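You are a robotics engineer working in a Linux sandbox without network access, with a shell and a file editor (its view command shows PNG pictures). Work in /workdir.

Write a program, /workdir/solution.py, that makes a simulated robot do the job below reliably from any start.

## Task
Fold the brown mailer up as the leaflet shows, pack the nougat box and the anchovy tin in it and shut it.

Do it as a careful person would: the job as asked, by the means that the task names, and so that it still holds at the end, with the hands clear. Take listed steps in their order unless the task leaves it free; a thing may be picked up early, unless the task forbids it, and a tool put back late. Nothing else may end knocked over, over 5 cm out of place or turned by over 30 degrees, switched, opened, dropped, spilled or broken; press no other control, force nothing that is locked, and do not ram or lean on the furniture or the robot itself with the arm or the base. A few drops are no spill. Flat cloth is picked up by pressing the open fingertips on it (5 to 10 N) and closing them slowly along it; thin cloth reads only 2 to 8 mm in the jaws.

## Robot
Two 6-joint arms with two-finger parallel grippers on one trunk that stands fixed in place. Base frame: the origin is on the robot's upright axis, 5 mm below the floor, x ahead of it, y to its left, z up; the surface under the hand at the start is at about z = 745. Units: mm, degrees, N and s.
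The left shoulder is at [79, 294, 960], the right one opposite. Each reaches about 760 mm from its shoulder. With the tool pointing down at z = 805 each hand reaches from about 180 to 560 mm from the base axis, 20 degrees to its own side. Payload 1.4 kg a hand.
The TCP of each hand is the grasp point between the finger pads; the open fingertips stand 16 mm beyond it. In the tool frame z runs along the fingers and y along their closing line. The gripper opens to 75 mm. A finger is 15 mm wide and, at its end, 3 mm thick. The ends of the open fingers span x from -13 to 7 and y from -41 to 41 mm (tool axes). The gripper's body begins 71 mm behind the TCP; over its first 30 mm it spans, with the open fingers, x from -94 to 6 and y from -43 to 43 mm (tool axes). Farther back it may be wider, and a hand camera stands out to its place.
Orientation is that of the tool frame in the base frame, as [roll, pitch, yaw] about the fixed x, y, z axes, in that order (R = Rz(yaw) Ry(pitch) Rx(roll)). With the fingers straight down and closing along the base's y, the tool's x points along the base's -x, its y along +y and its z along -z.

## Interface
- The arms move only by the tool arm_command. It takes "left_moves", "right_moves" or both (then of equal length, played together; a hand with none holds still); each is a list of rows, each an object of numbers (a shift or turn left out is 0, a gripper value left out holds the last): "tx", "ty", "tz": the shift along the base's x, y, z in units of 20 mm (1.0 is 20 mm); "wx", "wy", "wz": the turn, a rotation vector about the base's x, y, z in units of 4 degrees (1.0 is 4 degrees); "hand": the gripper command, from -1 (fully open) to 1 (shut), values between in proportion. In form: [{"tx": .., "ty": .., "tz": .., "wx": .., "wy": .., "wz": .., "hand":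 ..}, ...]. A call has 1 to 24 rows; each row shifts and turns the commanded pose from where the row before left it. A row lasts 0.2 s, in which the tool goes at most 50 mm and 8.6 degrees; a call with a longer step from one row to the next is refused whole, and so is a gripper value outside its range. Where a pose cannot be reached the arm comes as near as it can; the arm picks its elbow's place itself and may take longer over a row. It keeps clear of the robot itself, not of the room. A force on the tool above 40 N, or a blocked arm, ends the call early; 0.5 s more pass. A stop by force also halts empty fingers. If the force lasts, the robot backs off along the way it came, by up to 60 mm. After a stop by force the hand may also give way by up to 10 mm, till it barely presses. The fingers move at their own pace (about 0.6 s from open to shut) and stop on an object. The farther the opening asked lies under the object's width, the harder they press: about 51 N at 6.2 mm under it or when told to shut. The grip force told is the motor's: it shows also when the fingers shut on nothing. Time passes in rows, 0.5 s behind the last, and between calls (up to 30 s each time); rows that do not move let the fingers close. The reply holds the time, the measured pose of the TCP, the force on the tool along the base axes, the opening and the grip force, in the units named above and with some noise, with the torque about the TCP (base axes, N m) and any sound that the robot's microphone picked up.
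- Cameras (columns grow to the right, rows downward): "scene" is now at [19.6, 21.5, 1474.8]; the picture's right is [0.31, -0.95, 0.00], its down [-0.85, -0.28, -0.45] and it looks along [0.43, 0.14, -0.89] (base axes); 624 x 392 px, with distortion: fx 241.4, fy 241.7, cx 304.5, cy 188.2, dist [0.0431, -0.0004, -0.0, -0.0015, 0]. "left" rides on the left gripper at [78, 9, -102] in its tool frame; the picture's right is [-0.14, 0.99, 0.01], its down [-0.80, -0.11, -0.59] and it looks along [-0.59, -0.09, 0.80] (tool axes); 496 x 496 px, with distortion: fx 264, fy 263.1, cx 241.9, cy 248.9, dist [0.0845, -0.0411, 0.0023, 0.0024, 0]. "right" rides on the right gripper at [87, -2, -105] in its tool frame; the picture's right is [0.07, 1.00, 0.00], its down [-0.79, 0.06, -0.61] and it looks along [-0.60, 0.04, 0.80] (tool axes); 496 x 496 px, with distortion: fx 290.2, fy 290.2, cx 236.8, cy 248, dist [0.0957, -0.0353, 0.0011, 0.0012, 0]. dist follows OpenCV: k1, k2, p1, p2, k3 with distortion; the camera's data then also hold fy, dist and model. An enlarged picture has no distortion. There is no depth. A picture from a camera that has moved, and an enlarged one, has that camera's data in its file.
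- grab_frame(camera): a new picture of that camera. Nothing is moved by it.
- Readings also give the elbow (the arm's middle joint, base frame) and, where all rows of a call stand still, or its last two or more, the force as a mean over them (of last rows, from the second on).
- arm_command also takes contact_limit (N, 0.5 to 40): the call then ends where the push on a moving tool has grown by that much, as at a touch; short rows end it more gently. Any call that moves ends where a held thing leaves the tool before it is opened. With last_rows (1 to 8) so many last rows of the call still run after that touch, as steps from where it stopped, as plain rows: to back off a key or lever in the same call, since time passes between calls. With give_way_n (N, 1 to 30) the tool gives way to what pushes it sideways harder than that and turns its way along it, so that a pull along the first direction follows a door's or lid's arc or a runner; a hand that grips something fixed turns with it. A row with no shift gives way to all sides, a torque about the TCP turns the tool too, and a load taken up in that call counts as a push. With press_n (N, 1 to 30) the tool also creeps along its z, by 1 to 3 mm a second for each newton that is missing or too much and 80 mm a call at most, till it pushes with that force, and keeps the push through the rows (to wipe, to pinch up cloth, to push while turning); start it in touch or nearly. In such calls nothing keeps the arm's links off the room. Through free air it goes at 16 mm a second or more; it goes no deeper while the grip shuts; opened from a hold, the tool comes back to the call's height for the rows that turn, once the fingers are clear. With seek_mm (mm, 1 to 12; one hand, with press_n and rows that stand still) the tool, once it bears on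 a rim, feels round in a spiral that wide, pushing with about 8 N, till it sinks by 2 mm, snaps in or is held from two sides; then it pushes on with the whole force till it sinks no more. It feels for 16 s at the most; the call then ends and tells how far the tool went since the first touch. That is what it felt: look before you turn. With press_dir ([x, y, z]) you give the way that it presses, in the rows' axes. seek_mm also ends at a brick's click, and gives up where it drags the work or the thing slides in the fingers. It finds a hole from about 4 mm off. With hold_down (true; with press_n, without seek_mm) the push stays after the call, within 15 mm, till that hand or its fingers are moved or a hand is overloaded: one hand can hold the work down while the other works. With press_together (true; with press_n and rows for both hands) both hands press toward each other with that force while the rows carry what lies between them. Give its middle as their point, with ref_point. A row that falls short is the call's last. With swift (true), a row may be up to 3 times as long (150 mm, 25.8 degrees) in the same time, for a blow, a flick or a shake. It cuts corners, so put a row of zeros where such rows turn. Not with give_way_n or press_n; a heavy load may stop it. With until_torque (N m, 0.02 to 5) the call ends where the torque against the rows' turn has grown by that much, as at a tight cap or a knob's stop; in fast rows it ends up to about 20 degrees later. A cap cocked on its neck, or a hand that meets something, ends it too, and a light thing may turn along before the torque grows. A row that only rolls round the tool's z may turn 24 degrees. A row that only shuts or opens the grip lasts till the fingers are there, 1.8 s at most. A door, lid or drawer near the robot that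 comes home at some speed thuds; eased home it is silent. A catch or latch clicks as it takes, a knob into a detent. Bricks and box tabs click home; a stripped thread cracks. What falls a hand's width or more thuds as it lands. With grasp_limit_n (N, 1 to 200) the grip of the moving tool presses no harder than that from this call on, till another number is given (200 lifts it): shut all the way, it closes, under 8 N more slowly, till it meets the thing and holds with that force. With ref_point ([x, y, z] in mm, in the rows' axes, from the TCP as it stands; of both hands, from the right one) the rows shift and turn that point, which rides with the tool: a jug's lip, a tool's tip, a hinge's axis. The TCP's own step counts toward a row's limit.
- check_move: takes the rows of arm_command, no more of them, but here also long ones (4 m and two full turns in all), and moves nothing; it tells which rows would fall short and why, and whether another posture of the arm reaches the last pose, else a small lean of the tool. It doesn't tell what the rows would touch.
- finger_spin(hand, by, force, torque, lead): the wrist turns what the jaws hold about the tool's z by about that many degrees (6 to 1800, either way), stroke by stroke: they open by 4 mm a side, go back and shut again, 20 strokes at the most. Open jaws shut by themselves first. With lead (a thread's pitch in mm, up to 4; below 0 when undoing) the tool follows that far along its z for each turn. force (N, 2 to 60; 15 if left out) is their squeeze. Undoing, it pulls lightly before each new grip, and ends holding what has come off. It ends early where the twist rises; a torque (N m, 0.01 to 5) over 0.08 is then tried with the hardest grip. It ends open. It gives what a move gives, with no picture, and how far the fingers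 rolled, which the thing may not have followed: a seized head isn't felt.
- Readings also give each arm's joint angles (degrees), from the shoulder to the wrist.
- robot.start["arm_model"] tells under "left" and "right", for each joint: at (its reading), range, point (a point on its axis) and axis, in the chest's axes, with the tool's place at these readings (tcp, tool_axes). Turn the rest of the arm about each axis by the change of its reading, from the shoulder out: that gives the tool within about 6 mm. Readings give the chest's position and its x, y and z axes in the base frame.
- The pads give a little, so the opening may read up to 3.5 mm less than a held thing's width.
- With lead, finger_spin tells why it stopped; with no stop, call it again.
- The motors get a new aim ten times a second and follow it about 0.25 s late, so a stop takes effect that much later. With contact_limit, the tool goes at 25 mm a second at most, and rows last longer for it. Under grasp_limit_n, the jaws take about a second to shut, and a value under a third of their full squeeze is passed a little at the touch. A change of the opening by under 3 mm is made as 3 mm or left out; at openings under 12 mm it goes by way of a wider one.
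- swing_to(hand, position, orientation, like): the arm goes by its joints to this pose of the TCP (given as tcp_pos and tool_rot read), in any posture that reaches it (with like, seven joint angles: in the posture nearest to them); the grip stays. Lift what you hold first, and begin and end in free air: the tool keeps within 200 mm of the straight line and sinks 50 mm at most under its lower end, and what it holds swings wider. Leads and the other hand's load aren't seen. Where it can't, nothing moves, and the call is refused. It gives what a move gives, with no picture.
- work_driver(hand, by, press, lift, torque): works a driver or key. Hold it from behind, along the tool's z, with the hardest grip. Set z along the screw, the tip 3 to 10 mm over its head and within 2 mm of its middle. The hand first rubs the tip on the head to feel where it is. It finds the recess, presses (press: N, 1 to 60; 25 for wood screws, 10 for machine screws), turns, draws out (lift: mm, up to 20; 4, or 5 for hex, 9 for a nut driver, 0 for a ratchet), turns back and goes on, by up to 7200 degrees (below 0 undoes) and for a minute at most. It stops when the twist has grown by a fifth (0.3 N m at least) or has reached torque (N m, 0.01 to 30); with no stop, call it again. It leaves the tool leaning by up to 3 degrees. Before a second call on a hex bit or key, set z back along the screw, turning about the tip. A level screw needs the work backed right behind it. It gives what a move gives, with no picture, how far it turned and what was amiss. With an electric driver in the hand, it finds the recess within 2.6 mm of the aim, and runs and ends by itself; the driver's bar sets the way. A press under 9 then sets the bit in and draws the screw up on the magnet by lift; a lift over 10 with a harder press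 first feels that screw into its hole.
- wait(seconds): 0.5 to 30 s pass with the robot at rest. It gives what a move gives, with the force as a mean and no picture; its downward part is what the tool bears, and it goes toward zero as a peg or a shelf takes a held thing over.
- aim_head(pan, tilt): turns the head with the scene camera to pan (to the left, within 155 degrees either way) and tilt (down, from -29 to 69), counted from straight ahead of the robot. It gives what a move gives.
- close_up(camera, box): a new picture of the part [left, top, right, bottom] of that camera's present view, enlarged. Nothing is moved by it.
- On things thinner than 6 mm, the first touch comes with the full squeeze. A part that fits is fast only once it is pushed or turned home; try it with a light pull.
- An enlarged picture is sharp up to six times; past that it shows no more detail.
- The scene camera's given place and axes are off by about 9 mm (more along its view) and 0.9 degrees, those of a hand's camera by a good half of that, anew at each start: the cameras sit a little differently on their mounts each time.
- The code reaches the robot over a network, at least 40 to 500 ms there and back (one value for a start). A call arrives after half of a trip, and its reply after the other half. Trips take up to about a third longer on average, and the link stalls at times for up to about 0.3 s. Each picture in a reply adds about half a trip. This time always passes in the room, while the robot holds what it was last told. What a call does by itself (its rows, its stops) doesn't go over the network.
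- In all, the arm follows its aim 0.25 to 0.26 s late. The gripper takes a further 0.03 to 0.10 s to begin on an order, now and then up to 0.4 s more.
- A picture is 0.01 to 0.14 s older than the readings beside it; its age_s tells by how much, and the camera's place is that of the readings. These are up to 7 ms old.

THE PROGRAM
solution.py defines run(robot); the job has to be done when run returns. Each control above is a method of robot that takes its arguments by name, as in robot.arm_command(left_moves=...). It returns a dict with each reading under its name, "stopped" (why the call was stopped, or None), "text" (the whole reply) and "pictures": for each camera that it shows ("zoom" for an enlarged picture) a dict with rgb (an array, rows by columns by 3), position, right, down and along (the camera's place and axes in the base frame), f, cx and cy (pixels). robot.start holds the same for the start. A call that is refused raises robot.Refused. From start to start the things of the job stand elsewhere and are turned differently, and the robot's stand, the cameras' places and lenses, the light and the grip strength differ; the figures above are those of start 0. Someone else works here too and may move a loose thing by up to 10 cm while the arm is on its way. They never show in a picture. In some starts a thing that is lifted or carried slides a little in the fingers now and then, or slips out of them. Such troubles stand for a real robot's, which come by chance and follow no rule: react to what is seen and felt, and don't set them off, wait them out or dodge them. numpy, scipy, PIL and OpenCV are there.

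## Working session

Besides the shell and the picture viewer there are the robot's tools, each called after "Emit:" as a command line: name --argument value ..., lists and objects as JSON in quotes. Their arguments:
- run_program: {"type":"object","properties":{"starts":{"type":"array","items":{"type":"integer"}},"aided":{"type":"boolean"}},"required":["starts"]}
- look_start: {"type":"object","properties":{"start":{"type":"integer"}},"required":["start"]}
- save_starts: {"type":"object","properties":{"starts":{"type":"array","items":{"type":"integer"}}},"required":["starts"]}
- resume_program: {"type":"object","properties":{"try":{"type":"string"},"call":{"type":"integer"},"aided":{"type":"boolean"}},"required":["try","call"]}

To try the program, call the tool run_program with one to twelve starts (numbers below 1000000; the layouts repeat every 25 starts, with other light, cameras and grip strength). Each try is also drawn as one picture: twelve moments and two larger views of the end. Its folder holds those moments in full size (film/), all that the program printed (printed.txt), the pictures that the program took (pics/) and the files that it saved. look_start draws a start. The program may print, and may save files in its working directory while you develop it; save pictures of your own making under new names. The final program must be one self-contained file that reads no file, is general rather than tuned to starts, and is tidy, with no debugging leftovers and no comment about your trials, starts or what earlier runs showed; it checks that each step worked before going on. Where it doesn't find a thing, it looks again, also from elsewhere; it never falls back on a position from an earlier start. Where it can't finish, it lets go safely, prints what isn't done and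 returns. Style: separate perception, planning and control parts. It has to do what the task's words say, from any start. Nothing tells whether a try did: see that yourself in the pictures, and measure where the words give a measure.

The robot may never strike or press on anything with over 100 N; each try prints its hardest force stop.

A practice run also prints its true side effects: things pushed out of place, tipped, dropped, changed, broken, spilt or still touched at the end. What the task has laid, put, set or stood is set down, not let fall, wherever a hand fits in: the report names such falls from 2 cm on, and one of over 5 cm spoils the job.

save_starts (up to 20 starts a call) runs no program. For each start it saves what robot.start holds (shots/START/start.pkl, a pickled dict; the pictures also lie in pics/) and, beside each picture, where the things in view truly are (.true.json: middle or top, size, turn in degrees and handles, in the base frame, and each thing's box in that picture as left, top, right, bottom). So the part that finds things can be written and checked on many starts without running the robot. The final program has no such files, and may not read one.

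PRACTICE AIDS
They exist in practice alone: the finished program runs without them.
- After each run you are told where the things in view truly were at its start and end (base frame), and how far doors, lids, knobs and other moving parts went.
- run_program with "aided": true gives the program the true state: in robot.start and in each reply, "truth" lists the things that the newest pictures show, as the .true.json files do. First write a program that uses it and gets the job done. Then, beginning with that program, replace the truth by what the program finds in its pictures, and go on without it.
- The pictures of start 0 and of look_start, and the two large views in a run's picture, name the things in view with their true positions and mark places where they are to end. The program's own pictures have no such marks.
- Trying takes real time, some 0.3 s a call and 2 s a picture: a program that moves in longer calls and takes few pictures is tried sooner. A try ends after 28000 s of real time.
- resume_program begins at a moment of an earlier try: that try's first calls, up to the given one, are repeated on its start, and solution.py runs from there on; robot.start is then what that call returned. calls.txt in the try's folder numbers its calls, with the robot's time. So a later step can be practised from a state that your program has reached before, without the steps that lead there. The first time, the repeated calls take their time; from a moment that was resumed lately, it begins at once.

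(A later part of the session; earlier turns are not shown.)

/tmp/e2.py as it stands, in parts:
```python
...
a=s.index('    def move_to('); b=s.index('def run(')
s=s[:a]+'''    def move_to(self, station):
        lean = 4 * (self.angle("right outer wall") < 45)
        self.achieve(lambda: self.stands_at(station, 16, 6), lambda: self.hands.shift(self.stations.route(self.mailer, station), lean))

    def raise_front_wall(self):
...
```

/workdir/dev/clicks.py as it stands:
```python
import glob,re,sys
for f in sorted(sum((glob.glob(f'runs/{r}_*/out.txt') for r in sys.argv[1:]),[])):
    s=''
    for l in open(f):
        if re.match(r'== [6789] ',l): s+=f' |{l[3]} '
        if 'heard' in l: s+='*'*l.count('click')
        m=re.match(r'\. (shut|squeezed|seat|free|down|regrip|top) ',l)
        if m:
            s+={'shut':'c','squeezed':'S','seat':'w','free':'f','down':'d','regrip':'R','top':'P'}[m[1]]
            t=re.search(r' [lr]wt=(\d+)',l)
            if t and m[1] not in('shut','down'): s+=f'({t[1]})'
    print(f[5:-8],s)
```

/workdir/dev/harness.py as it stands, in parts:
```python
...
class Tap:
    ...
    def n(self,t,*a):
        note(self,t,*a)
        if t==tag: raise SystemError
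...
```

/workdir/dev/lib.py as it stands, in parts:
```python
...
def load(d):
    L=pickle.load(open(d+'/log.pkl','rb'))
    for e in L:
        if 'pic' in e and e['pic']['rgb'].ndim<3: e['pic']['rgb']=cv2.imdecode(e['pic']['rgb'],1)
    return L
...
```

View /workdir/dev/m.png

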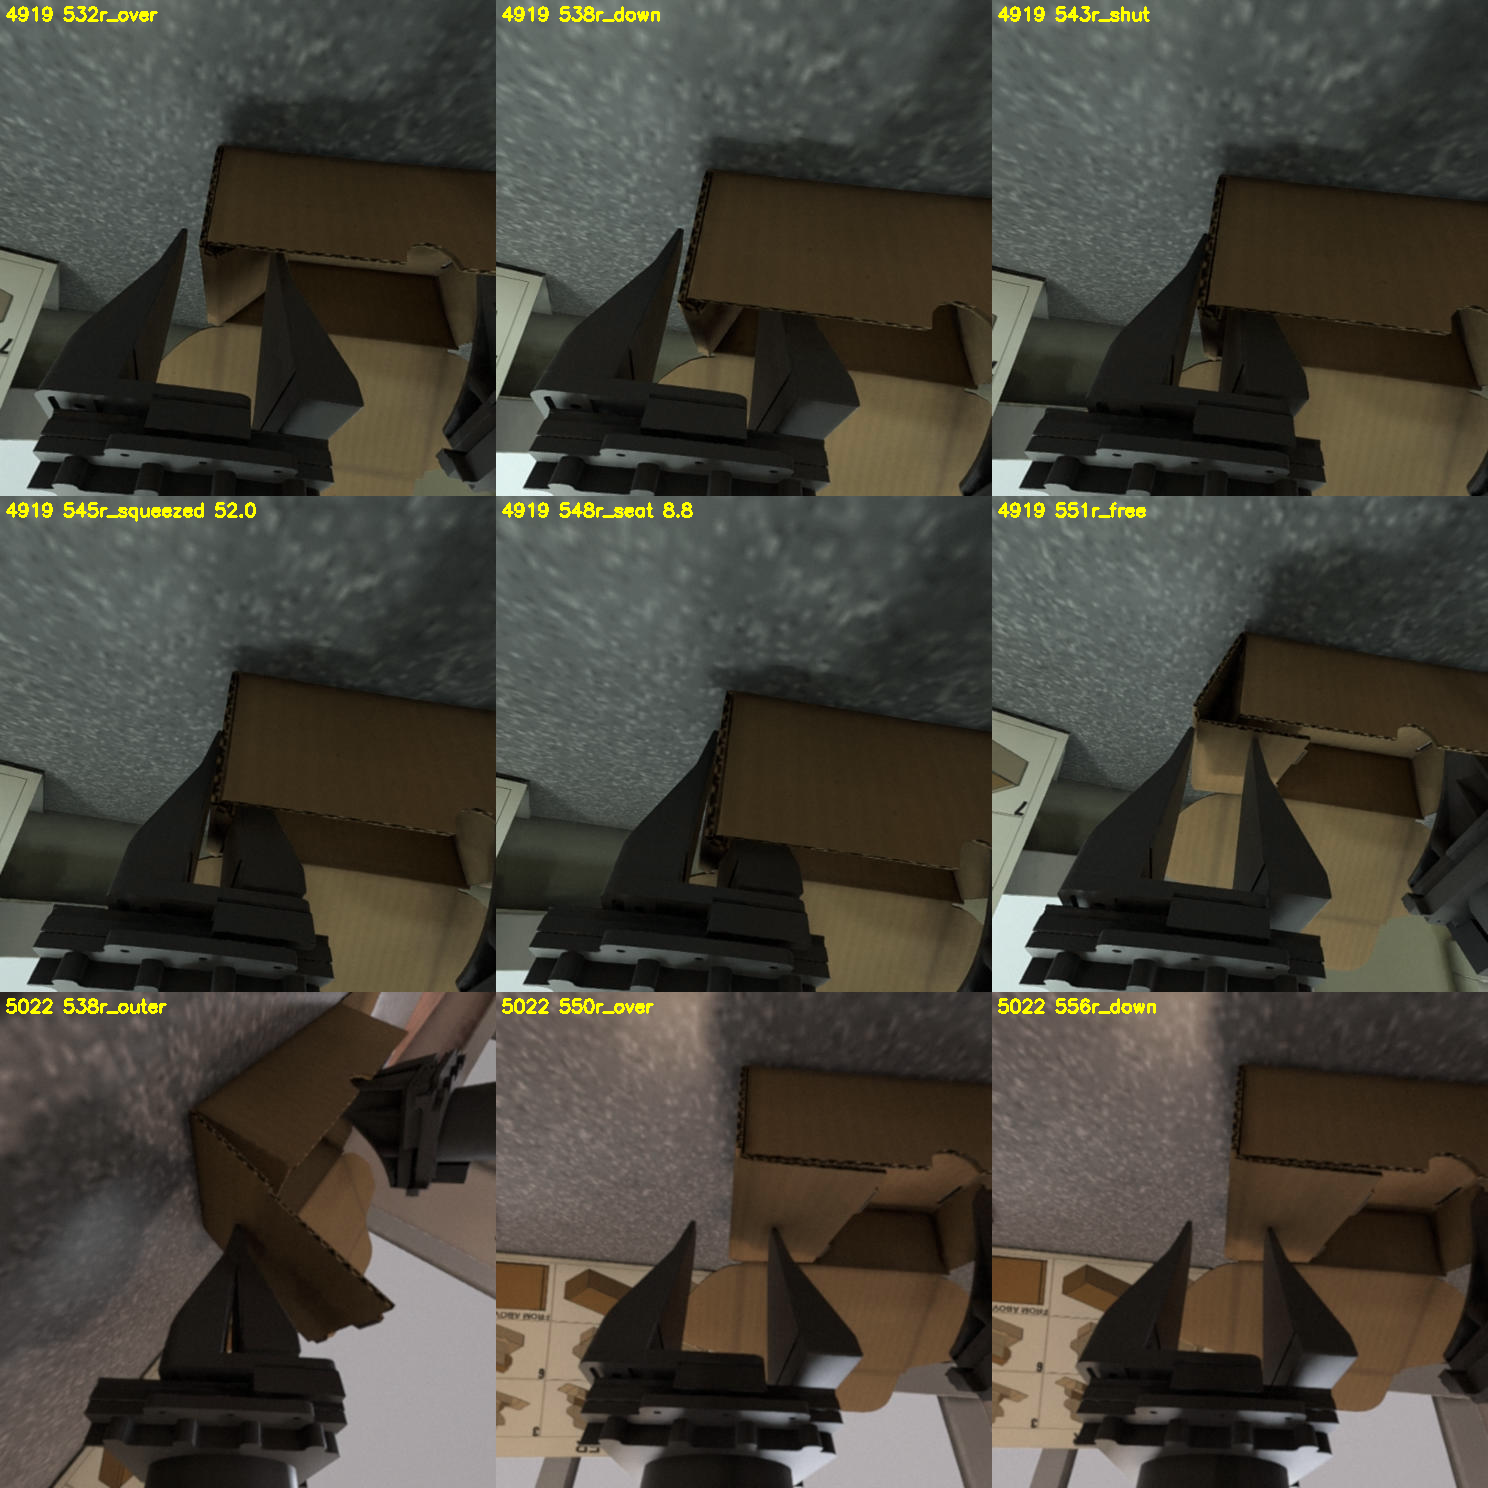

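```bash
cd /workdir; python3 dev/clicks.py 079 081 083; cat > dev/rolls.py <<'E'
import glob,re,sys
for f in sorted(sum((glob.glob(f'runs/{r}_*/out.txt') for r in sys.argv[1:]),[])):
    T={}; n=0; s=''
    for l in open(f):
        if l.startswith('. '):
            T.update(re.findall(r' (\w+)=(-?\d+)',l))
            m=re.match(r'\. (\w+) (\S+ )?#\d+ t\d+ (\w) e\[(.*?)\] F\[.*?\] w([\d.]+)',l)
            if not m: continue
            h=m[3]
            if m[1]=='over': s=f"{f[5:-8]} {h} fw{T.get('fw')} bw{T.get('bw')} over[{m[4]}]"
            if m[1]=='down': s+=f" down[{m[4]}]"
            if m[1] in('squeezed','seat','regrip'): s+=f" {m[1][:3]} {m[2]}[{m[4]}] w{m[5]} {T.get(h+'wt')}/{T.get(h+'iw')}"
            if m[1]=='free':
                n+=1
                if n<4: print(s,'free',T.get(h+'ow'),T.get(h+'wt'))
                s=f[5:-8]+' again'
        if 'heard' in l: s+='*'*l.count('click')
E
python3 dev/rolls.py 079 081 083
```

```text
079_start1206  |6 dcS(76)RRRwf(80)**P(94) |7 dcS(70)RRRwfP(93)S(77)RRRwf**P(95) |8  |9 
079_start2000  |6 dcSR**w(81)fP(95) |7 dcS(69)R**w(81)fP(94) |8  |9 
079_start2102  |6 dcS(72)RRRwf(77)**P(95) |7 dcS(70)RRRwfP(93)S(76)RRRwf**P(95) |8  |9 
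079_start2305  |6 dcS(70)RwfP(72)S(70)R**w(81)fP(95) |7 dcSR**w(81)fP(94) |8  |9 
079_start77  |6 dcSRR**w(81)fP(95) |7 dcS(75)RRRwf(79)**P(95) |8  |9 
079_start84  |6 dcS(78)RRRwf**P(94) |7 dcS(70)RRRwfP(93)S(77)RRRwf**P(95) |8  |9 
079_start92  |6 d**S(82)fP(94) |7 dcSRRRwf(79)**P(95) |8  |9 
079_start99  |6 dcS(70)RRRwfPSRRRwfP(72)S(77)RRRwf**P(95) |7 dc**S(81)fP(95) |8  |9 
081_start3011  |6 dcS**wfP |7 dcS**wfP |8  |9 
081_start3114  |6 dcS**wfP |7 d**cSfP |8  |9 
081_start3215  |6 d**cSfP |7 dcS**wfP |8  |9 
081_start3318  |6 d**cSfP |7 dcS**wfP |8  |9 
081_start3420  |6 dcS**wfP |7 dcS**wfP |8  |9 
081_start3521  |6 dcS**wfP |7 dcS**wfP |8  |9 
081_start84  |6 dcS**wfP |7 dcSR**wfP |8  |9 
081_start99  |6 dcS**wfP |7 dcS**wfP |8  |9 
083_start4204  |6 dcS(70)**w(81)fP(95) |7 dcS(70)**w(80)fP(95) |8  |9 
083_start4713  |6 dcS(71)**w(81)fP(94) |7 dcS(75)**w(82)fP(95) |8  |9 
083_start4919  |6 dcSwf(42)P(44)dcS(69)wf(42)PdcS(65)w(67)f(41)PdcS(63)w(66)f(41)PdcS(64)RRRw(67)f(41)PdcS(63)w(67)f(41)PdcS(63)w(66)f(41)PdcS(59)RR(61)Rwf(40)P
083_start5022  |6 dcS(82)Rwf(48)P(100)dcS(145)f(87)P(89)dcS(149)f(89)PdcSwfPdcSwfP(92)dcSwfPdcSwfPdcSwfP
079_start1206 r fw87 bw88 over[0 4 1] down[-3 1 -2] squ None[-1 1 1] w8.8 76/104 reg 42.7 [-1 1 1] w8.8 76/104 reg 42.7 [-1 1 1] w8.8 76/104 reg 42.8 [-1 1 1] w8.8 76/104 sea None[-5 -1 6] w8.8 76/104 free 90 80
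079_start1206 l fw87 bw88 over[0 -5 1] down[0 -1 -2] squ None[2 -1 1] w8.8 70/110 reg 42.7 [2 -1 1] w8.8 70/110 reg 43.3 [2 -1 1] w8.8 70/110 reg 43.3 [2 -1 1] w8.8 70/110 sea None[-3 1 7] w8.5 70/110 free 90 70
079_start1206 again squ None[1 1 -2] w8.5 77/104 reg 43.3 [1 1 -2] w8.5 77/104 reg 43.2 [1 1 -2] w8.5 77/104 reg 43.5 [1 1 -2] w8.5 77/104 sea None[-1 3 7] w8.5 77/104 free 90 77
079_start2000 r fw85 bw89 over[-2 2 0] down[0 0 -2] squ None[1 3 0] w8.6 72/108 reg 8.1 [1 3 0] w9.4 72/108** sea None[-3 0 -4] w9.4 81/100 free 89 81
079_start2000 l fw87 bw90 over[-5 -6 -3] down[1 0 -1] squ None[0 -4 2] w8.6 69/111 reg 8.0 [0 -4 3] w9.2 69/111** sea None[-2 -1 -3] w9.4 81/100 free 90 81
079_start2102 r fw88 bw88 over[3 6 2] down[-2 0 -4] squ None[2 3 0] w8.5 72/109 reg 41.9 [2 3 0] w8.5 72/109 reg 42.2 [2 3 0] w8.5 72/109 reg 42.1 [2 3 0] w8.5 72/109 sea None[-3 1 5] w8.5 72/109 free 90 77
079_start2102 l fw88 bw88 over[-5 -5 0] down[-1 0 0] squ None[2 -3 3] w8.5 70/110 reg 42.1 [2 -3 3] w8.5 70/110 reg 42.4 [2 -3 3] w8.5 70/110 reg 42.1 [2 -3 3] w8.5 70/110 sea None[-4 -4 6] w8.5 70/110 free 90 70
079_start2102 again squ None[0 -3 0] w8.5 76/104 reg 42.2 [0 -3 0] w8.5 76/104 reg 42.3 [0 -3 0] w8.5 76/104 reg 42.0 [0 -3 0] w8.5 76/104 sea None[-4 -2 6] w8.5 76/104 free 90 76
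079_start2305 r fw86 bw90 over[-1 12 3] down[-3 -2 -2] squ None[3 4 4] w8.9 70/110 reg 8.9 [3 4 4] w9.4 70/110 sea None[-5 -1 -9] w9.6 70/110 free 90 70
079_start2305 again squ None[-1 -2 2] w8.4 70/110 reg 9.3 [-1 -1 2] w9.1 70/110** sea None[-4 -3 -6] w9.4 81/100 free 90 81
079_start2305 l fw88 bw90 over[-1 -5 1] down[-1 -1 -2] squ None[2 -3 0] w8.6 75/106 reg 8.4 [2 -3 0] w9.1 75/106** sea None[-3 0 -4] w9.6 81/99 free 90 81
079_start77 r fw86 bw88 over[2 4 3] down[-3 0 -2] squ None[3 3 2] w8.9 76/104 reg 40.9 [3 3 2] w8.9 76/104 reg 6.4 [3 3 2] w9.6 76/104** sea None[-8 0 -10] w9.6 81/99 free 90 81
079_start77 l fw88 bw88 over[-2 -4 0] down[-3 -1 -2] squ None[1 -2 2] w8.9 75/104 reg 41.6 [1 -2 2] w8.9 75/104 reg 42.0 [1 -2 2] w8.9 75/104 reg 41.8 [1 -2 2] w8.9 75/104 sea None[-4 -2 5] w8.5 75/104 free 90 79
079_start84 r fw87 bw88 over[-5 5 -1] down[0 0 -2] squ None[0 2 -1] w8.7 78/101 reg 42.4 [0 2 -1] w8.7 78/101 reg 42.7 [0 2 -1] w8.7 78/101 reg 42.6 [0 2 -1] w8.7 78/101 sea None[-3 1 8] w8.7 78/101 free 90 78
079_start84 l fw87 bw90 over[2 -5 3] down[-3 0 -3] squ None[2 -1 0] w8.7 70/110 reg 43.0 [2 -1 0] w8.7 70/110 reg 43.4 [2 -1 0] w8.7 70/110 reg 42.7 [2 -1 0] w8.7 70/110 sea None[-3 0 8] w8.7 70/110 free 90 70
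079_start84 again squ None[-2 0 -1] w8.7 77/104 reg 42.3 [-2 0 -1] w8.7 77/104 reg 41.9 [-2 0 -1] w8.7 77/104 reg 42.3 [-2 0 -1] w8.7 77/104 sea None[-3 1 8] w8.7 77/104 free 90 77
079_start92 r fw87 bw88 over[1 4 3] down[-2 0 -2]** squ None[-1 0 -1] w8.6 82/98 free 90 82
079_start92 l fw88 bw88 over[-1 -4 0] down[-2 -1 -1] squ None[2 -2 3] w8.6 75/106 reg 42.4 [2 -2 3] w8.6 75/106 reg 42.1 [2 -2 3] w8.6 75/106 reg 41.8 [2 -2 3] w8.6 75/106 sea None[-3 0 6] w8.6 75/106 free 90 79
079_start99 r fw89 bw88 over[2 6 1] down[-2 -1 -2] squ None[2 1 1] w8.6 70/111 reg 41.9 [2 1 1] w8.6 70/111 reg 41.9 [2 1 1] w8.6 70/111 reg 42.1 [2 1 1] w8.6 70/111 sea None[-3 0 8] w8.6 70/111 free 90 70
079_start99 again squ None[-1 2 0] w8.6 70/111 reg 43.6 [-1 2 0] w8.6 70/111 reg 43.9 [-1 2 0] w8.6 70/111 reg 43.9 [-1 2 0] w8.6 70/111 sea None[-3 1 8] w8.6 70/111 free 90 70
079_start99 again squ None[0 1 1] w8.6 77/104 reg 43.4 [0 1 1] w8.6 77/104 reg 43.6 [0 1 1] w8.6 77/104 reg 42.8 [0 1 1] w8.6 77/104 sea None[-4 0 8] w8.6 77/104 free 90 77
081_start3011 r fwNone bwNone over[0 5 2] down[-2 0 -1] squ 53.3 [3 1 2] w8.7 None/None** sea 9.4 [-5 -1 -8] w9.3 None/None free None None
081_start3011 l fwNone bwNone over[-1 -5 0] down[-2 0 -2] squ 53.1 [1 -2 1] w8.4 None/None** sea 3.7 [-2 1 -2] w9.3 None/None free None None
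081_start3114 r fwNone bwNone over[1 5 2] down[-4 0 -4] squ 52.4 [3 2 1] w8.6 None/None** sea 4.7 [-3 0 -4] w9.4 None/None free None None
081_start3114 l fwNone bwNone over[-1 -5 0] down[-1 -1 -2]** squ 48.6 [0 0 0] w8.6 None/None free None None
081_start3215 r fwNone bwNone over[0 4 1] down[-2 1 -1]** squ 51.3 [0 1 3] w8.9 None/None free None None
081_start3215 l fwNone bwNone over[2 -6 2] down[-3 1 -4] squ 50.7 [2 -2 1] w8.5 None/None** sea 9.4 [-1 1 -3] w9.2 None/None free None None
081_start3318 r fwNone bwNone over[0 3 2] down[-2 1 -2]** squ 52.7 [0 0 -1] w8.6 None/None free None None
081_start3318 l fwNone bwNone over[-6 -5 -1] down[1 0 0] squ 52.7 [2 -1 3] w8.6 None/None** sea 9.5 [-3 0 -5] w9.5 None/None free None None
081_start3420 r fwNone bwNone over[-4 3 0] down[1 1 0] squ 53.6 [0 3 2] w8.7 None/None** sea 4.9 [-4 0 -7] w9.7 None/None free None None
081_start3420 l fwNone bwNone over[-7 -24 2] down[4 1 1] squ 54.4 [0 -5 2] w8.5 None/None** sea 9.6 [-4 -3 -5] w9.2 None/None free None None
081_start3521 r fwNone bwNone over[1 5 1] down[-3 0 -3] squ 50.2 [2 3 3] w8.4 None/None** sea 9.8 [-4 0 -5] w9.5 None/None free None None
081_start3521 l fwNone bwNone over[0 -5 1] down[-3 0 -2] squ 50.2 [1 0 1] w8.6 None/None** sea 9.2 [-4 0 -4] w9.2 None/None free None None
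081_start84 r fwNone bwNone over[-3 5 0] down[-1 0 -2] squ 52.9 [0 2 2] w8.7 None/None** sea 5.0 [-5 1 -5] w9.5 None/None free None None
081_start84 l fwNone bwNone over[2 -6 1] down[-2 0 -2] squ 43.7 [2 -1 3] w8.7 None/None reg 11.1 [1 -1 2] w9.1 None/None** sea 11.7 [-1 2 -4] w9.1 None/None free None None
081_start99 r fwNone bwNone over[-1 5 1] down[-3 0 -2] squ 48.1 [0 3 1] w8.6 None/None** sea 5.1 [-4 1 -5] w9.4 None/None free None None
081_start99 l fwNone bwNone over[0 -6 2] down[-3 1 -2] squ 48.2 [1 0 1] w8.6 None/None** sea 4.8 [-5 1 -5] w9.4 None/None free None None
083_start4204 r fw88 bw89 over[-4 3 1] down[-2 0 -1] squ 52.0 [1 2 3] w8.4 70/110** sea 4.4 [-5 0 -9] w9.6 81/99 free 90 81
083_start4204 l fw88 bw91 over[1 -5 3] down[-3 -1 -2] squ 51.8 [1 -2 2] w8.4 70/110** sea 8.9 [-3 -1 -5] w9.2 80/100 free 90 80
083_start4713 r fw87 bw89 over[0 5 2] down[-2 0 -2] squ 52.7 [1 3 1] w8.5 71/109** sea 4.5 [-4 1 -5] w9.5 81/100 free 90 81
083_start4713 l fw88 bw87 over[-9 -4 -1] down[2 0 1] squ 53.1 [1 -2 4] w8.8 75/105** sea 5.3 [-8 -1 -9] w10.0 82/99 free 90 82
083_start4919 r fw86 bw90 over[-5 3 -2] down[1 -1 -2] squ 52.0 [0 3 -1] w8.7 69/111 sea 8.8 [-3 -1 -4] w9.1 69/111 free 71 42
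083_start4919 r fw86 bw87 over[0 4 0] down[-3 -1 -3] squ 51.6 [0 1 -1] w8.4 69/112 sea 8.8 [-2 -1 -3] w9.1 69/110 free 71 42
083_start4919 r fw88 bw89 over[0 4 1] down[0 0 -1] squ 50.2 [-1 0 -1] w8.4 65/115 sea 8.7 [-3 -2 -4] w9.1 67/113 free 75 41
083_start5022 r fw92 bw86 over[5 1 17] down[2 -4 40] squ 35.2 [8 12 47] w0.0 82/11 reg 1.5 [10 14 47] w8.2 82/11 sea 1.0 [-1 3 12] w8.0 82/11 free 51 48
083_start5022 r fw92 bw86 over[-18 2 -12] down[3 0 8] squ 49.4 [3 0 11] w11.0 145/14 free 8 87
083_start5022 r fw92 bw87 over[-1 0 -2] down[-1 -3 7] squ 49.9 [-1 -1 12] w11.6 149/12 free 6 89
```

```bash
cd /workdir; cat > dev/rolls2.py <<'E'
import glob,re,sys,pickle
for d in sorted(sum((glob.glob(f'runs/{r}*') for r in sys.argv[1:]),[])):
    try: L=pickle.load(open(d+'/log.pkl','rb'))
    except Exception: continue
    s=''; n=0
    for e in L:
        if e.get('heard'): s+='*'*str(e['heard']).count('click')
        if 'pic' in e and e['step'] in (6,7):
            side='right' if e['step']==6 else 'left'
            m=re.match(r'\d+(\w)_(\w+)',e['pic']['tag'])
            if not m or m[1]!=side[0] or m[2] in('lifted','clamped','under','raised','upright'): continue
            T={t['name'].replace('brown mailer ',''):t for t in e.get('truth') or []}
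            g=lambda n:T.get(f'{side} {n}',{}).get('now',float('nan'))
            s+=f" {m[2][:3]} {g('outer wall'):.0f}/{g('wall top'):.1f}/{g('inner wall'):.0f}"
            if m[2]=='free':
                n+=1
                if n<4: print(d[5:8],d[14:],side[0],s)
                s=''
E
python3 dev/rolls2.py 079 083 | sed -E 's/ reg [0-9./na]*//g; s/ top [0-9./na]*//; s/ out [0-9./na]*//' | grep ove
```

```text
079 1206 r  ove 90/99.3/13 dow 90/99.3/47 shu 89/75.0/96 squ 90/76.5/104 sea 90/76.7/104 fre 90/79.6/100
079 1206 l ** ove 90/99.4/14 dow 90/99.4/46 shu 89/73.8/98 squ 90/70.3/110 sea 90/70.5/110 fre 90/69.4/109
079 2000 r -0.5/-1 ove 87/91.3/32 dow 89/98.0/52 shu 89/72.1/101 squ 90/72.4/108** sea 90/80.7/100 fre 90/80.7/98
079 2000 l  ove 90/98.8/28 dow 90/98.5/54 shu 89/72.4/101 squ 90/69.4/111** sea 90/80.6/100 fre 90/80.7/98
079 2102 r -0.9/-1 ove 90/99.0/11 dow 90/99.2/50 shu 89/73.7/98 squ 90/71.6/109 sea 90/72.2/108 fre 90/77.3/102
079 2102 l **-1.5/-1 ove 90/99.7/21 dow 90/99.4/50 shu 89/74.7/96 squ 90/70.2/110 sea 90/70.5/110 fre 90/69.5/109
079 2305 r  ove 90/99.0/14 dow 90/98.6/60 shu 89/76.9/93 squ 90/70.1/110 sea 90/69.9/110 fre 90/69.8/109
079 2305 l  ove 90/99.4/18 dow 90/99.1/49 shu 89/75.2/96 squ 90/74.2/106** sea 90/80.9/99 fre 90/81.0/98
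079 77 r  ove 90/99.1/11 dow 90/99.3/50 shu 89/75.6/95 squ 90/76.3/104** sea 90/81.2/99 fre 90/81.3/98
079 77 l -0.4/-0 ove 90/99.8/20 dow 90/99.4/50 shu 90/70.9/104 squ 90/75.2/105 sea 90/75.4/105 fre 90/79.0/100
079 84 r  ove 88/98.5/23 dow 89/98.2/52 shu 89/72.3/101 squ 90/78.5/102 sea 90/78.5/102 fre 90/79.9/99
079 84 l **-0.7/-1 ove 90/99.1/15 dow 90/99.0/50 shu 89/73.3/99 squ 90/70.3/110 sea 90/70.5/110 fre 90/69.5/109
079 92 r  ove 90/99.6/18 dow 90/99.1/52** squ 90/82.2/98 fre 90/82.3/97
079 92 l  ove 90/99.7/19 dow 90/99.4/48 shu 89/75.4/96 squ 90/74.7/106 sea 90/74.8/106 fre 90/78.6/101
079 99 r  ove 90/99.1/15 dow 90/99.2/50 shu 89/74.5/97 squ 90/69.5/111 sea 90/69.6/110 fre 90/69.6/108
083 4204 r  ove 90/99.3/16 dow 90/99.2/49 shu 89/77.5/92 squ 90/69.6/110** sea 90/81.0/99 fre 90/81.1/98
083 4204 l -1.5/-1 ove 90/99.4/16 dow 90/99.1/51 shu 89/74.3/97 squ 90/70.5/110** sea 90/80.3/100 fre 90/80.3/99
083 4713 r  ove 90/99.5/15 dow 90/99.2/51 shu 89/73.7/98 squ 90/71.2/109** sea 90/80.7/100 fre 90/80.9/98
083 4713 l  ove 90/99.7/19 dow 90/99.4/48 shu 89/77.6/92 squ 90/75.4/105** sea 90/81.5/99 fre 90/81.7/98
083 4919 r  ove 90/68.8/65 dow 90/69.8/83 shu 90/69.0/107 squ 90/69.2/111 sea 90/68.8/111 fre 71/42.0/69
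083 4919 r  ove 82/47.0/79 dow 86/51.8/93 shu 90/62.7/112 squ 90/69.2/111 sea 90/70.1/110 fre 71/41.7/68
083 4919 r  ove 83/46.4/78 dow 86/50.4/93 shu 90/62.1/110 squ 90/64.7/115 sea 90/67.3/113 fre 75/41.4/70
083 5022 r  ove 90/71.8/20 dow 90/72.7/19 shu 89/74.0/18 squ 87/81.8/11 sea 86/82.6/12 fre 51/47.8/8
083 5022 r  ove 9/132.5/14 dow -0/142.8/14 shu -1/143.7/14 squ -4/145.4/14 fre 8/87.1/7
083 5022 r  ove 15/124.3/12 dow -0/144.1/13 shu -1/145.2/13 squ -6/148.6/11 fre 6/89.1/8
```

```bash
cd /workdir; sed -n 200,311p src/a_geometry.py; cat > dev/rolls3.py <<'E'
import glob,re,sys,pickle
for d in sorted(sum((glob.glob(f'runs/{r}*') for r in sys.argv[1:]),[])):
    try: L=pickle.load(open(d+'/log.pkl','rb'))
    except Exception: continue
    T={}; n={6:0,7:0}
    for e in L:
        T.update({t['name'].replace('brown mailer ',''):t for t in e.get('truth') or []})
        if 'pic' in e and e.get('step') in (6,7) and e['pic']['tag'].endswith('_over'):
            side='right' if e['step']==6 else 'left'; n[e['step']]+=1
            if n[e['step']]>1: continue
            g=lambda n:T.get(n,{}).get('now',float('nan'))
            print(d[5:8],d[14:],side[0],*[f"{g(k):.1f}" for k in ('front wall','back wall','lid',side+' front ear',side+' back ear',side+' outer wall',side+' wall top',side+' inner wall')])
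E
python3 dev/rolls3.py 06 07 08 | sort -k10 -n | awk '$10<97 || NR%6==0'; python3 dev/rolls3.py 06 07 08 | wc -l
```

```text
        return half + [(-x, y) for x, y in reversed(half) if x]

    def both_y(half):
        return half + [(x, -y) for x, y in reversed(half)]

    notch = [(11 * cos(a), 115 - 11 * sin(a)) for a in (0, 30, 60, 90)]
    corner = [(53.1 + 24 * cos(a), 250.3 + 24 * sin(a)) for a in (0, 22.5, 45, 67.5, 90)]
    ear = [(90, 57.2), (136, 57.2), (139, 61), (139, 97.3), (115, 111.1), (90, 113.2)]
    wing = [(81.7, 117.9), (89.7, 119.2), (96, 121.8), (107, 128.8), (116, 137.7), (124, 147.9),
            (133.2, 162), (133.2, 195.1), (81.7, 212.5)]
    inner = both_y([(161, -51), (219, -48.3), (219, -38.5), (221.7, -37.2), (221.7, -20), (219, -18.2)])
    panels = {
        "base": panel(None, (0, 0), Y, both_x([(93.2, -54), (93.2, 54)])),
        "front wall": panel("base", (0, 54), Y, both_x([(90, 54), (90, 115)] + notch), (1, -1)),
        "back wall": panel("base", (0, 54), Y, both_x([(90, 54), (90, 115)])),
        "lid": panel("back wall", (0, 115), Y, both_x([(81.7, 115), (81.7, 219.7)])),
        "tuck": panel("lid", (0, 219.7), Y, both_x([(77.1, 219.7)] + corner)),
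    }
    for side in SIDE:
        mirror = (-SIDE[side], 1)
        panels.update({
            f"{side} front ear": panel("front wall", (90, 85), X, ear, (mirror[0], -1)),
            f"{side} back ear": panel("back wall", (90, 85), X, ear, mirror),
            f"{side} outer wall": panel("base", (93.2, 0), X, both_y([(93.2, -55.3), (154.3, -55.3)]), mirror),
            f"{side} wall top": panel(f"{side} outer wall", (154.3, 0), X, both_y([(154.3, -51.2), (161, -51)]), mirror),
            f"{side} inner wall": panel(f"{side} wall top", (161, 0), X, inner, mirror),
            f"{side} lid wing": panel("lid", (81.7, 165), X, wing, mirror),
        })
    return panels


PANELS = mailer_panels()
CREASES = list(PANELS)[1:]
LEAST_ANGLE = {name: -90 if name == "lid" or "ear" in name else -30 if name == "tuck" else 0 for name in CREASES}


def carried_by(crease):
    """The panels that turn with a crease."""
    return [crease] + [name for child in CREASES if PANELS[child].parent == crease for name in carried_by(child)]


@dataclass
class Mailer:
    """The middle of the base panel, its turn on the table and the angle of every crease."""
    centre: np.ndarray
    yaw: float
    angles: dict = field(default_factory=lambda: dict.fromkeys(CREASES, 0.0))

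    @property
    def axes(self):
        return rot(self.yaw * Z)

    @property
    def spread(self):
        """Whether its sides still lie flat."""
        return self.angles["right outer wall"] < 30

    def at(self, *point):
        return self.centre + self.axes @ point

    def folded(self, angles):
        return replace(self, angles={**self.angles, **angles})

    def toward(self, other, share):
        return Mailer(self.centre + share * (other.centre - self.centre), self.yaw + share * wrap(other.yaw - self.yaw),
                      {name: angle + share * (other.angles[name] - angle) for name, angle in self.angles.items()})

    def placements(self):
        """The turn and shift that take each panel from the flat blank to where it is."""
        placed = {"base": (self.axes, self.centre)}
        for name in CREASES:
            panel = PANELS[name]
            R, t = placed[panel.parent]
            turned = R @ rot(panel.axis * self.angles[name])
            placed[name] = turned, t + (R - turned) @ panel.crease
        return placed

    def placement(self, name):
        return self.placements()[name]

    def outlines(self):
        return [PANELS[name].outline @ R.T + t for name, (R, t) in self.placements().items()]


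# --- The goods

@dataclass
class Ware:
    """A kind of packet, known by the coloured marks and the label on its top."""
    size: tuple
    label: tuple
    marks: list
    hue: tuple  # weights of red, green and blue under which the marks stand out from table and card
    variation: float  # of its size


WARES = {"nougat box": Ware((135, 50, 17), (134, 36), [rectangle(135, 7) + y * Y for y in (-21.5, 21.5)], (1.5, -3, 1.5), 0.02),
         "anchovy tin": Ware((99, 46, 20), (81, 32), [rectangle(81, 32)], (-1.3, 0, 1.3), 0.12)}


@dataclass
class Packet:
    name: str
    foot: np.ndarray  # the middle of its underside
    yaw: float

    @property
    def rim(self):
        return points_along(self.foot + rectangle(*WARES[self.name].size[:2]) @ rot(self.yaw * Z).T)



061 29 r 88.3 90.2 -38.4 85.8 82.7 0.8 1.3 1.0
060 26 r 87.9 69.1 -31.4 101.7 98.5 90.8 53.2 64.3
060 29 r 88.7 66.0 -38.4 90.2 97.4 90.4 58.5 55.7
060 43 r 88.0 62.6 -31.1 97.3 100.2 90.6 61.1 44.0
060 31 r 92.5 72.8 -32.1 90.2 101.0 90.1 68.5 24.1
083 4919 r 86.4 91.4 -38.7 89.5 89.5 90.0 68.8 65.0
075 2000 r 88.0 91.6 -39.9 89.5 89.5 90.0 69.6 53.7
075 2102 r 88.0 91.6 -39.8 89.5 89.5 90.0 69.7 49.8
066 35 r 89.6 91.4 -40.0 89.5 90.1 89.7 71.3 47.9
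083 5022 r 92.6 86.3 -41.5 90.0 89.5 89.9 71.8 20.3
068 60 r 87.0 91.3 -40.7 89.3 89.2 84.4 82.4 37.4
079 2000 r 86.7 90.4 -41.9 90.2 89.3 87.3 91.3 31.7
068 52 r 88.4 85.0 -31.8 90.0 91.0 90.4 94.3 11.2
069 75 r 86.4 85.0 -40.0 90.0 89.9 90.4 96.1 17.8
070 97 r 88.8 90.4 -41.0 89.8 89.4 88.2 98.4 23.5
075 2509 r 86.5 88.7 -39.7 89.4 89.4 89.3 98.5 25.8
069 90 l 88.2 90.2 -39.7 89.4 89.5 89.3 98.6 19.8
070 98 l 88.2 89.8 -39.6 89.3 89.4 88.2 98.7 22.7
070 93 r 87.3 88.8 -41.1 89.5 89.5 90.0 99.0 13.3
078 2000 r 87.0 89.6 -39.9 89.9 90.0 90.4 99.1 12.1
069 75 l 88.1 87.9 -39.9 89.5 89.5 89.9 99.2 24.5
075 2305 r 87.6 91.3 -40.6 90.0 90.0 90.4 99.3 13.6
075 2102 l 88.2 90.9 -39.4 90.0 90.0 90.4 99.4 18.4
068 57 l 90.1 90.0 -38.7 90.0 90.0 90.4 99.5 14.9
066 31 l 88.7 89.5 -39.4 90.0 90.0 90.4 99.6 14.9
068 62 r 89.7 89.7 -39.4 89.9 89.9 90.4 99.6 21.7
078 2000 l 88.3 90.1 -39.9 90.0 90.0 90.4 99.6 19.1
068 53 l 89.1 89.4 -40.1 90.0 90.0 90.4 99.7 17.6
070 95 l 88.2 89.1 -40.3 90.0 90.0 90.4 99.7 16.9
079 92 l 88.3 88.2 -38.0 90.0 90.0 90.4 99.7 19.0
111
```

```bash
cd /workdir; cat > dev/walls.py <<'E'
import glob,re,sys,pickle
for d in sorted(sum((glob.glob(f'runs/{r}*') for r in sys.argv[1:]),[])):
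    try: L=pickle.load(open(d+'/log.pkl','rb'))
    except Exception: continue
    T={}; s=''; st=None
    for e in L:
        T.update({t['name'].replace('brown mailer ',''):t for t in e.get('truth') or []})
        g=lambda n:T.get(n,{}).get('now',float('nan'))
        if 'fit' in e and e['step'] in (3,4,5,6) and g('front wall')>70:
            if e['step']==6 and g('right outer wall')>20: break
            if e['step']!=st: st=e['step']; s+=f' |{st}'
            s+=f" {g('front wall'):.1f}"+(f"/{g('back wall'):.1f}" if g('back wall')>60 else ''); a=e['fit']['angles']; last=f" seen {a['front wall']:.1f}/{a['back wall']:.1f}"
    if '|5' in s: print(d[5:8],d[14:],s,last)
E
python3 dev/walls.py 07 08
```

```text
070 92  |3 95.0 |4 94.7 82.1/90.5 |5 91.0/80.8 87.9/80.8 86.6/82.3 |6 86.6/88.7  seen 85.8/89.2
070 93  |3 95.4 |4 95.2 85.8/90.5 |5 91.5/80.9 87.9/80.9 86.8/80.0 |6 86.8/88.3  seen 85.7/89.4
070 94  |3 94.9 |4 94.7 84.5/89.4 |5 90.2/85.4 86.3/80.4 85.7/78.9 |6 85.7/88.4  seen 85.4/88.9
070 95  |3 95.2 |4 95.1 85.1/90.4 |5 91.2/81.6 88.3/80.8 85.7/77.1 |6 85.7/88.4  seen 85.5/88.5
070 96  |3 81.4 |4 81.4 81.5/90.6 |5 90.9/81.3 87.8/82.9 87.4/83.1 |6 87.4/88.7  seen 86.5/89.6
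070 97  |3 79.4 79.5 96.4 |4 92.0 92.0 86.1/90.5 |5 91.1/81.1 89.0/81.0 87.2/82.7 |6 87.2/88.5  seen 86.1/89.7
070 98  |3 95.0 |4 94.8 82.5/90.8 |5 90.7/84.5 87.4/81.5 86.3/82.0 |6 86.3/88.4  seen 85.7/88.9
070 99  |3 95.7 |4 95.5 83.5/90.8 |5 91.0/81.0 89.3/80.8 87.7/81.0 |6 87.7/88.8  seen 86.9/89.5
072 1103  |3 95.1 |4 94.9 81.3/90.5 |5 90.9/80.9 87.5/80.7 85.5/81.0 |6 85.5/88.9  seen 85.0/89.1
072 1206  |3 94.7 |4 94.5 84.2/90.1 |5 90.8/80.8 87.3/80.5 85.7/80.9 |6 85.7/88.8  seen 85.3/89.1
075 1103  |3 94.9 |4 94.7 81.7/90.5 |5 91.5/80.8 86.6/80.7 85.5/78.5 |6 85.5/89.0  seen 84.9/89.2
075 1206  |3 95.3 |4 95.1 85.7/90.0 |5 91.2/80.5 87.0/80.4 85.6/81.1 |6 85.6/88.5  seen 85.4/88.6
075 2000  |3 95.9 |4 95.7 83.3/90.5 |5 90.9/86.7 87.2/82.4 86.1/82.5 |6 86.1/88.5  seen 84.6/89.8
075 2102  |3 94.3 |4 93.9 84.8/90.1 |5 90.4/82.8 87.6/80.7 86.3/77.9 |6 86.3/88.5  seen 85.0/89.6
075 2204  |3 80.8 |4 80.8 81.4/90.8 |5 91.1/80.9 87.8/80.8 85.5/79.3 |6 85.5/89.3  seen 86.3/88.6
075 2305  |3 94.9 |4 94.6 81.3/90.7 |5 90.8/81.2 88.4/80.9 86.3/80.5 |6 86.3/88.2  seen 85.4/89.5
075 2408  |3 95.1 |4 94.8 83.4/90.6 |5 89.9/85.9 87.8/82.5 86.4/80.2 |6 86.4/88.0  seen 85.6/89.1
075 2509  |3 94.6 |4 94.3 83.7/90.4 |5 91.3/80.8 86.7/80.8 86.2/81.1 |6 86.2/88.5  seen 85.4/89.3
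079 1206  |3 95.4 |4 95.1 83.7/90.2 |5 91.1/80.6 86.9/80.6 86.5/79.9 |6 86.5/88.5  seen 86.3/88.7
079 2000  |3 95.5 |4 95.3 85.4/90.8 |5 92.4/80.7 88.9/83.3 85.4/83.3 |6 85.4/88.9  seen 83.9/90.1
079 2102  |3 95.0 |4 94.8 85.2/89.3 |5 91.1/81.0 87.4/80.2 86.6/76.8 |6 86.6/88.5  seen 85.3/89.6
079 2305  |3 95.1 |4 94.8 82.5/90.9 |5 91.1/82.1 80.9/81.0 81.0/81.0 85.7/81.7 |6 85.7/88.4  seen 84.9/89.3
079 77  |3 95.4 |4 95.3 86.1/89.9 |5 90.1/85.1 87.1/81.3 86.6/78.9 |6 86.6/87.8  seen 86.0/88.6
079 84  |3 81.0 |4 81.0 81.0/90.6 |5 90.6/83.8 88.5/81.9 86.9/81.7 |6 86.9/88.1  seen 86.1/88.7
079 92  |3 95.2 |4 95.0 82.6/90.4 |5 91.0/80.8 86.5/80.8 86.2/81.0 |6 86.2/88.5  seen 85.2/89.2
079 99  |3 80.2 96.2 |4 96.0 85.0/90.7 |5 90.5/81.1 88.6/80.9 88.5/81.7 |6 88.5/88.5  seen 87.5/89.5
081 3011  |3 94.9 |4 94.7 80.9/91.2 |5 91.9/81.1 87.9/81.1 85.9/80.2 |6 85.9/88.9  seen 84.7/89.9
081 3114  |3 79.7 96.5 |4 96.0 86.4/90.6 |5 90.0/81.4 89.0/81.5 89.3/79.2 |6 89.3/88.3  seen 88.1/89.7
081 3215  |3 95.1 |4 94.9 83.3/91.1 |5 91.2/81.2 88.1/81.1 87.1/79.3 |6 87.1/89.6  seen 87.0/89.5
081 3318  |3 95.6 |4 95.4 84.5/90.7 |5 89.9/81.4 87.6/80.9 86.4/77.9 |6 86.4/88.5  seen 85.5/89.6
081 3420  |3 94.9 |4 94.8 83.5/90.7 |5 91.0/80.8 88.8/80.6 85.5/79.6 |6 85.5/88.8  seen 85.0/89.1
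081 3521  |3 95.2 |4 95.0 86.8/73.1 83.7/90.5 |5 89.3/86.8 87.9/82.8 84.6/82.5 |6 84.6/88.6  seen 83.6/89.7
081 84  |3 95.1 |4 95.0 84.9/90.3 |5 91.0/81.0 88.2/80.8 87.2/81.1 |6 87.2/88.9  seen 86.5/89.3
081 99  |3 95.7 |4 95.4 84.6/90.6 |5 91.2/81.9 88.7/80.8 87.9/81.1 |6 87.9/88.7  seen 86.9/89.5
083 4204  |3 95.2 |4 95.0 84.9/90.5 |5 90.3/83.2 88.2/81.0 86.9/78.5 |6 86.9/89.3  seen 87.6/88.8
083 4713  |3 95.4 |4 95.2 86.5/89.5 |5 91.3/80.4 88.1/80.2 86.6/77.4 |6 86.6/88.7  seen 86.3/88.8
083 4919  |3 95.0 |4 94.8 83.3/89.9 |5 91.7/80.5 86.9/80.4 85.6/77.5 |6 85.6/88.2  seen 84.9/88.7
083 5022  |3 96.1 |4 92.1 92.1 86.5/90.8 |5 90.2/86.5 88.3/83.3 86.3/82.9 |6 86.3/88.2 92.1/87.2 92.5/86.1 92.4/85.8 92.5/86.9 92.5/87.1 92.5/87.6 92.5/88.6 92.5/91.3 91.4/89.1 92.5/90.8 92.5/91.2  seen 91.1/92.4
```

```bash
cd /workdir; cat > solution.py <<'E'
def run(robot):
    r=robot.start
    print({k:r[k] for k in r if k.endswith(('tcp_pos','tool_rot','ft_force','grip_width'))})
    print([l for l in r['text'].split('\n') if l and not l.startswith(('time_s','left_','right_','chest','head','left joints','right joints'))])
    T={}
    for c in ('left','right','scene'):
        T.update({t['name'].replace('brown mailer ',''):t for t in robot.grab_frame(camera=c).get('truth') or []})
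    print({k:t.get('now',(t['centre'],t.get('yaw'))) for k,t in T.items()})
E
sed -n 625,650p runs/082_start4713/calls.txt | tr '\n' ';'
```

```text
625 1317.1 s arm_command;626 1319.1 s arm_command;627 1323.0 s arm_command;628 1323.3 s close_up;629 1327.8 s arm_command;630 1333.2 s arm_command;631 1334.5 s wait;632 1334.8 s grab_frame;633 1336.3 s arm_command;634 1339.5 s arm_command;635 1343.4 s arm_command;636 1347.8 s arm_command;637 1348.9 s swing_to;638 1352.5 s arm_command;639 1352.8 s close_up;640 1354.5 s arm_command;641 1359.0 s arm_command;642 1362.8 s arm_command;643 1367.2 s arm_command;644 1368.4 s swing_to;645 1372.0 s arm_command;646 1372.3 s close_up;647 1374.1 s arm_command;648 1378.5 s arm_command;649 1382.1 s arm_command;650 1386.5 s arm_command;
```

Emit:
resume_program --try "082_start4204" --call 682 --aided true

```text
start 4204: the program crashed; ended at 1294 s after 3 calls; force stops 0; side effects: parcel lid is still touched; parcel flap is still touched; picture: runs/084_start4204/film.png
truly, at the start (base frame, mm): brown mailer middle [405.0, 171.0, 734.0], turned -174.0 degrees; nougat box middle [393.0, 462.0, 741.0], turned 31.0 degrees; brown mailer inside top [406.0, 167.0, 736.0], turned -174.0 degrees; anchovy tin middle [382.0, -194.0, 743.0], turned 121.0 degrees; brown mailer right lid wing middle [320.0, -7.0, 734.0], turned to 0.0 degrees (shut 90.0, open 0.0); brown mailer right back ear middle [301.0, 76.0, 734.0], turned to 0.0 degrees (shut 90.0, open 0.0); brown mailer lid middle [423.0, 4.0, 734.0], turned to -0.0 degrees (shut 90.0, open 0.0); brown mailer right wall top middle [248.0, 154.0, 734.0], turned to -0.0 degrees (shut 90.0, open 0.0); brown mailer tuck flap middle [432.0, -75.0, 734.0],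 turned to -0.0 degrees (shut 90.0, open 0.0); brown mailer right inner wall middle [215.0, 150.0, 734.0], turned to -0.0 degrees (shut 90.0, open 0.0); brown mailer right outer wall middle [282.0, 157.0, 734.0], turned to -0.0 degrees (shut 90.0, open 0.0); brown mailer back wall middle [415.0, 86.0, 734.0], turned to -0.0 degrees (shut 90.0, open 0.0); brown mailer right front ear middle [283.0, 241.0, 734.0], turned to -0.0 degrees (shut 90.0, open 0.0); brown mailer front wall middle [396.0, 254.0, 734.0], turned to 0.0 degrees (shut 90.0, open 0.0); brown mailer left front ear middle [510.0, 265.0, 734.0], turned to -0.0 degrees (shut 90.0, open 0.0); brown mailer left lid wing middle [527.0, 15.0, 734.0], turned to 0.0 degrees (shut 90.0, open 0.0)
truly, at the end (base frame, mm): brown mailer middle [415.0, 17.0, 734.0], turned 0.0 degrees; nougat box middle [417.0, 17.0, 744.0], turned 0.0 degrees; anchovy tin middle [419.0, 19.0, 763.0], turned 180.0 degrees; brown mailer lid middle [415.0, 24.0, 822.0], turned to 58.5 degrees (shut 90.0, open 0.0); brown mailer tuck flap middle [415.0, -28.0, 822.0], turned to 104.7 degrees (shut 90.0, open 0.0); brown mailer front wall middle [415.0, -37.0, 764.0], turned to 89.6 degrees (shut 90.0, open 0.0); brown mailer left lid wing middle [334.0, 13.0, 802.0], turned to 91.0 degrees (shut 90.0, open 0.0); brown mailer back wall middle [415.0, 70.0, 765.0], turned to 91.3 degrees (shut 90.0, open 0.0); brown mailer left wall top middle [325.0, 17.0, 795.0], turned to 92.8 degrees (shut 90.0, open 0.0); brown mailer right wall top middle [505.0, 17.0, 795.0], turned to 92.8 degrees (shut 90.0, open 0.0); brown mailer left front ear middle [325.0, -13.0, 763.0], turned to 89.5 degrees (shut 90.0, open 0.0); brown mailer left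 inner wall middle [329.0, 17.0, 765.0], turned to 86.6 degrees (shut 90.0, open 0.0); brown mailer right inner wall middle [502.0, 17.0, 765.0], turned to 86.5 degrees (shut 90.0, open 0.0); brown mailer left outer wall middle [322.0, 17.0, 765.0], turned to 89.6 degrees (shut 90.0, open 0.0); brown mailer right outer wall middle [509.0, 17.0, 765.0], turned to 89.6 degrees (shut 90.0, open 0.0); mailer leaflet middle [637.0, -276.0, 865.0], turned -100.0 degrees
truly, parts that move: brown mailer right lid wing turns from 90 (shut) to 0 (open) degrees: 0 at the start, 0 to 157.4 on the way, 91.1 at the end; brown mailer right back ear turns from 90 (shut) to 0 (open) degrees: 0 at the start, -74.1 to 149.8 on the way, 89.5 at the end; brown mailer lid turns from 90 (shut) to 0 (open) degrees: -0 at the start, -99.6 to 58.8 on the way, 58.5 at the end; brown mailer right wall top turns from 90 (shut) to 0 (open) degrees: -0 at the start, -0 to 98.4 on the way, 92.8 at the end; brown mailer tuck flap turns from 90 (shut) to 0 (open) degrees: -0 at the start, -12.3 to 118 on the way, 104.7 at the end; brown mailer right inner wall turns from 90 (shut) to 0 (open) degrees: -0 at the start, -0 to 99.5 on the way, 86.5 at the end; brown mailer right outer wall turns from 90 (shut) to 0 (open) degrees: -0 at the start, -0 to 90.4 on the way, 89.6 at the end; brown mailer back wall turns from 90 (shut) to 0 (open) degrees: -0 at the start, -0 to 159.8 on the way, 91.3 at the end
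{'left_tcp_pos': [414.0, 16.6, 844.4], 'left_tool_rot': [-146.1, 19.7, -167.5], 'left_ft_force': [-4.9, 6.7, 9.2], 'left_grip_width': 0.0, 'right_tcp_pos': [416.2, -40.6, 807.5], 'right_tool_rot': [121.8, 13.5, 160.9], 'right_ft_force': [0.4, -2.6, 3.2], 'right_grip_width': 0.0}
[]
Traceback (most recent call last):
  File "solution.py", line 8, in run
    print({k:t.get('now',(t['centre'],t.get('yaw'))) for k,t in T.items()})
                          ~^^^^^^^^^^
KeyError: 'centre'
```

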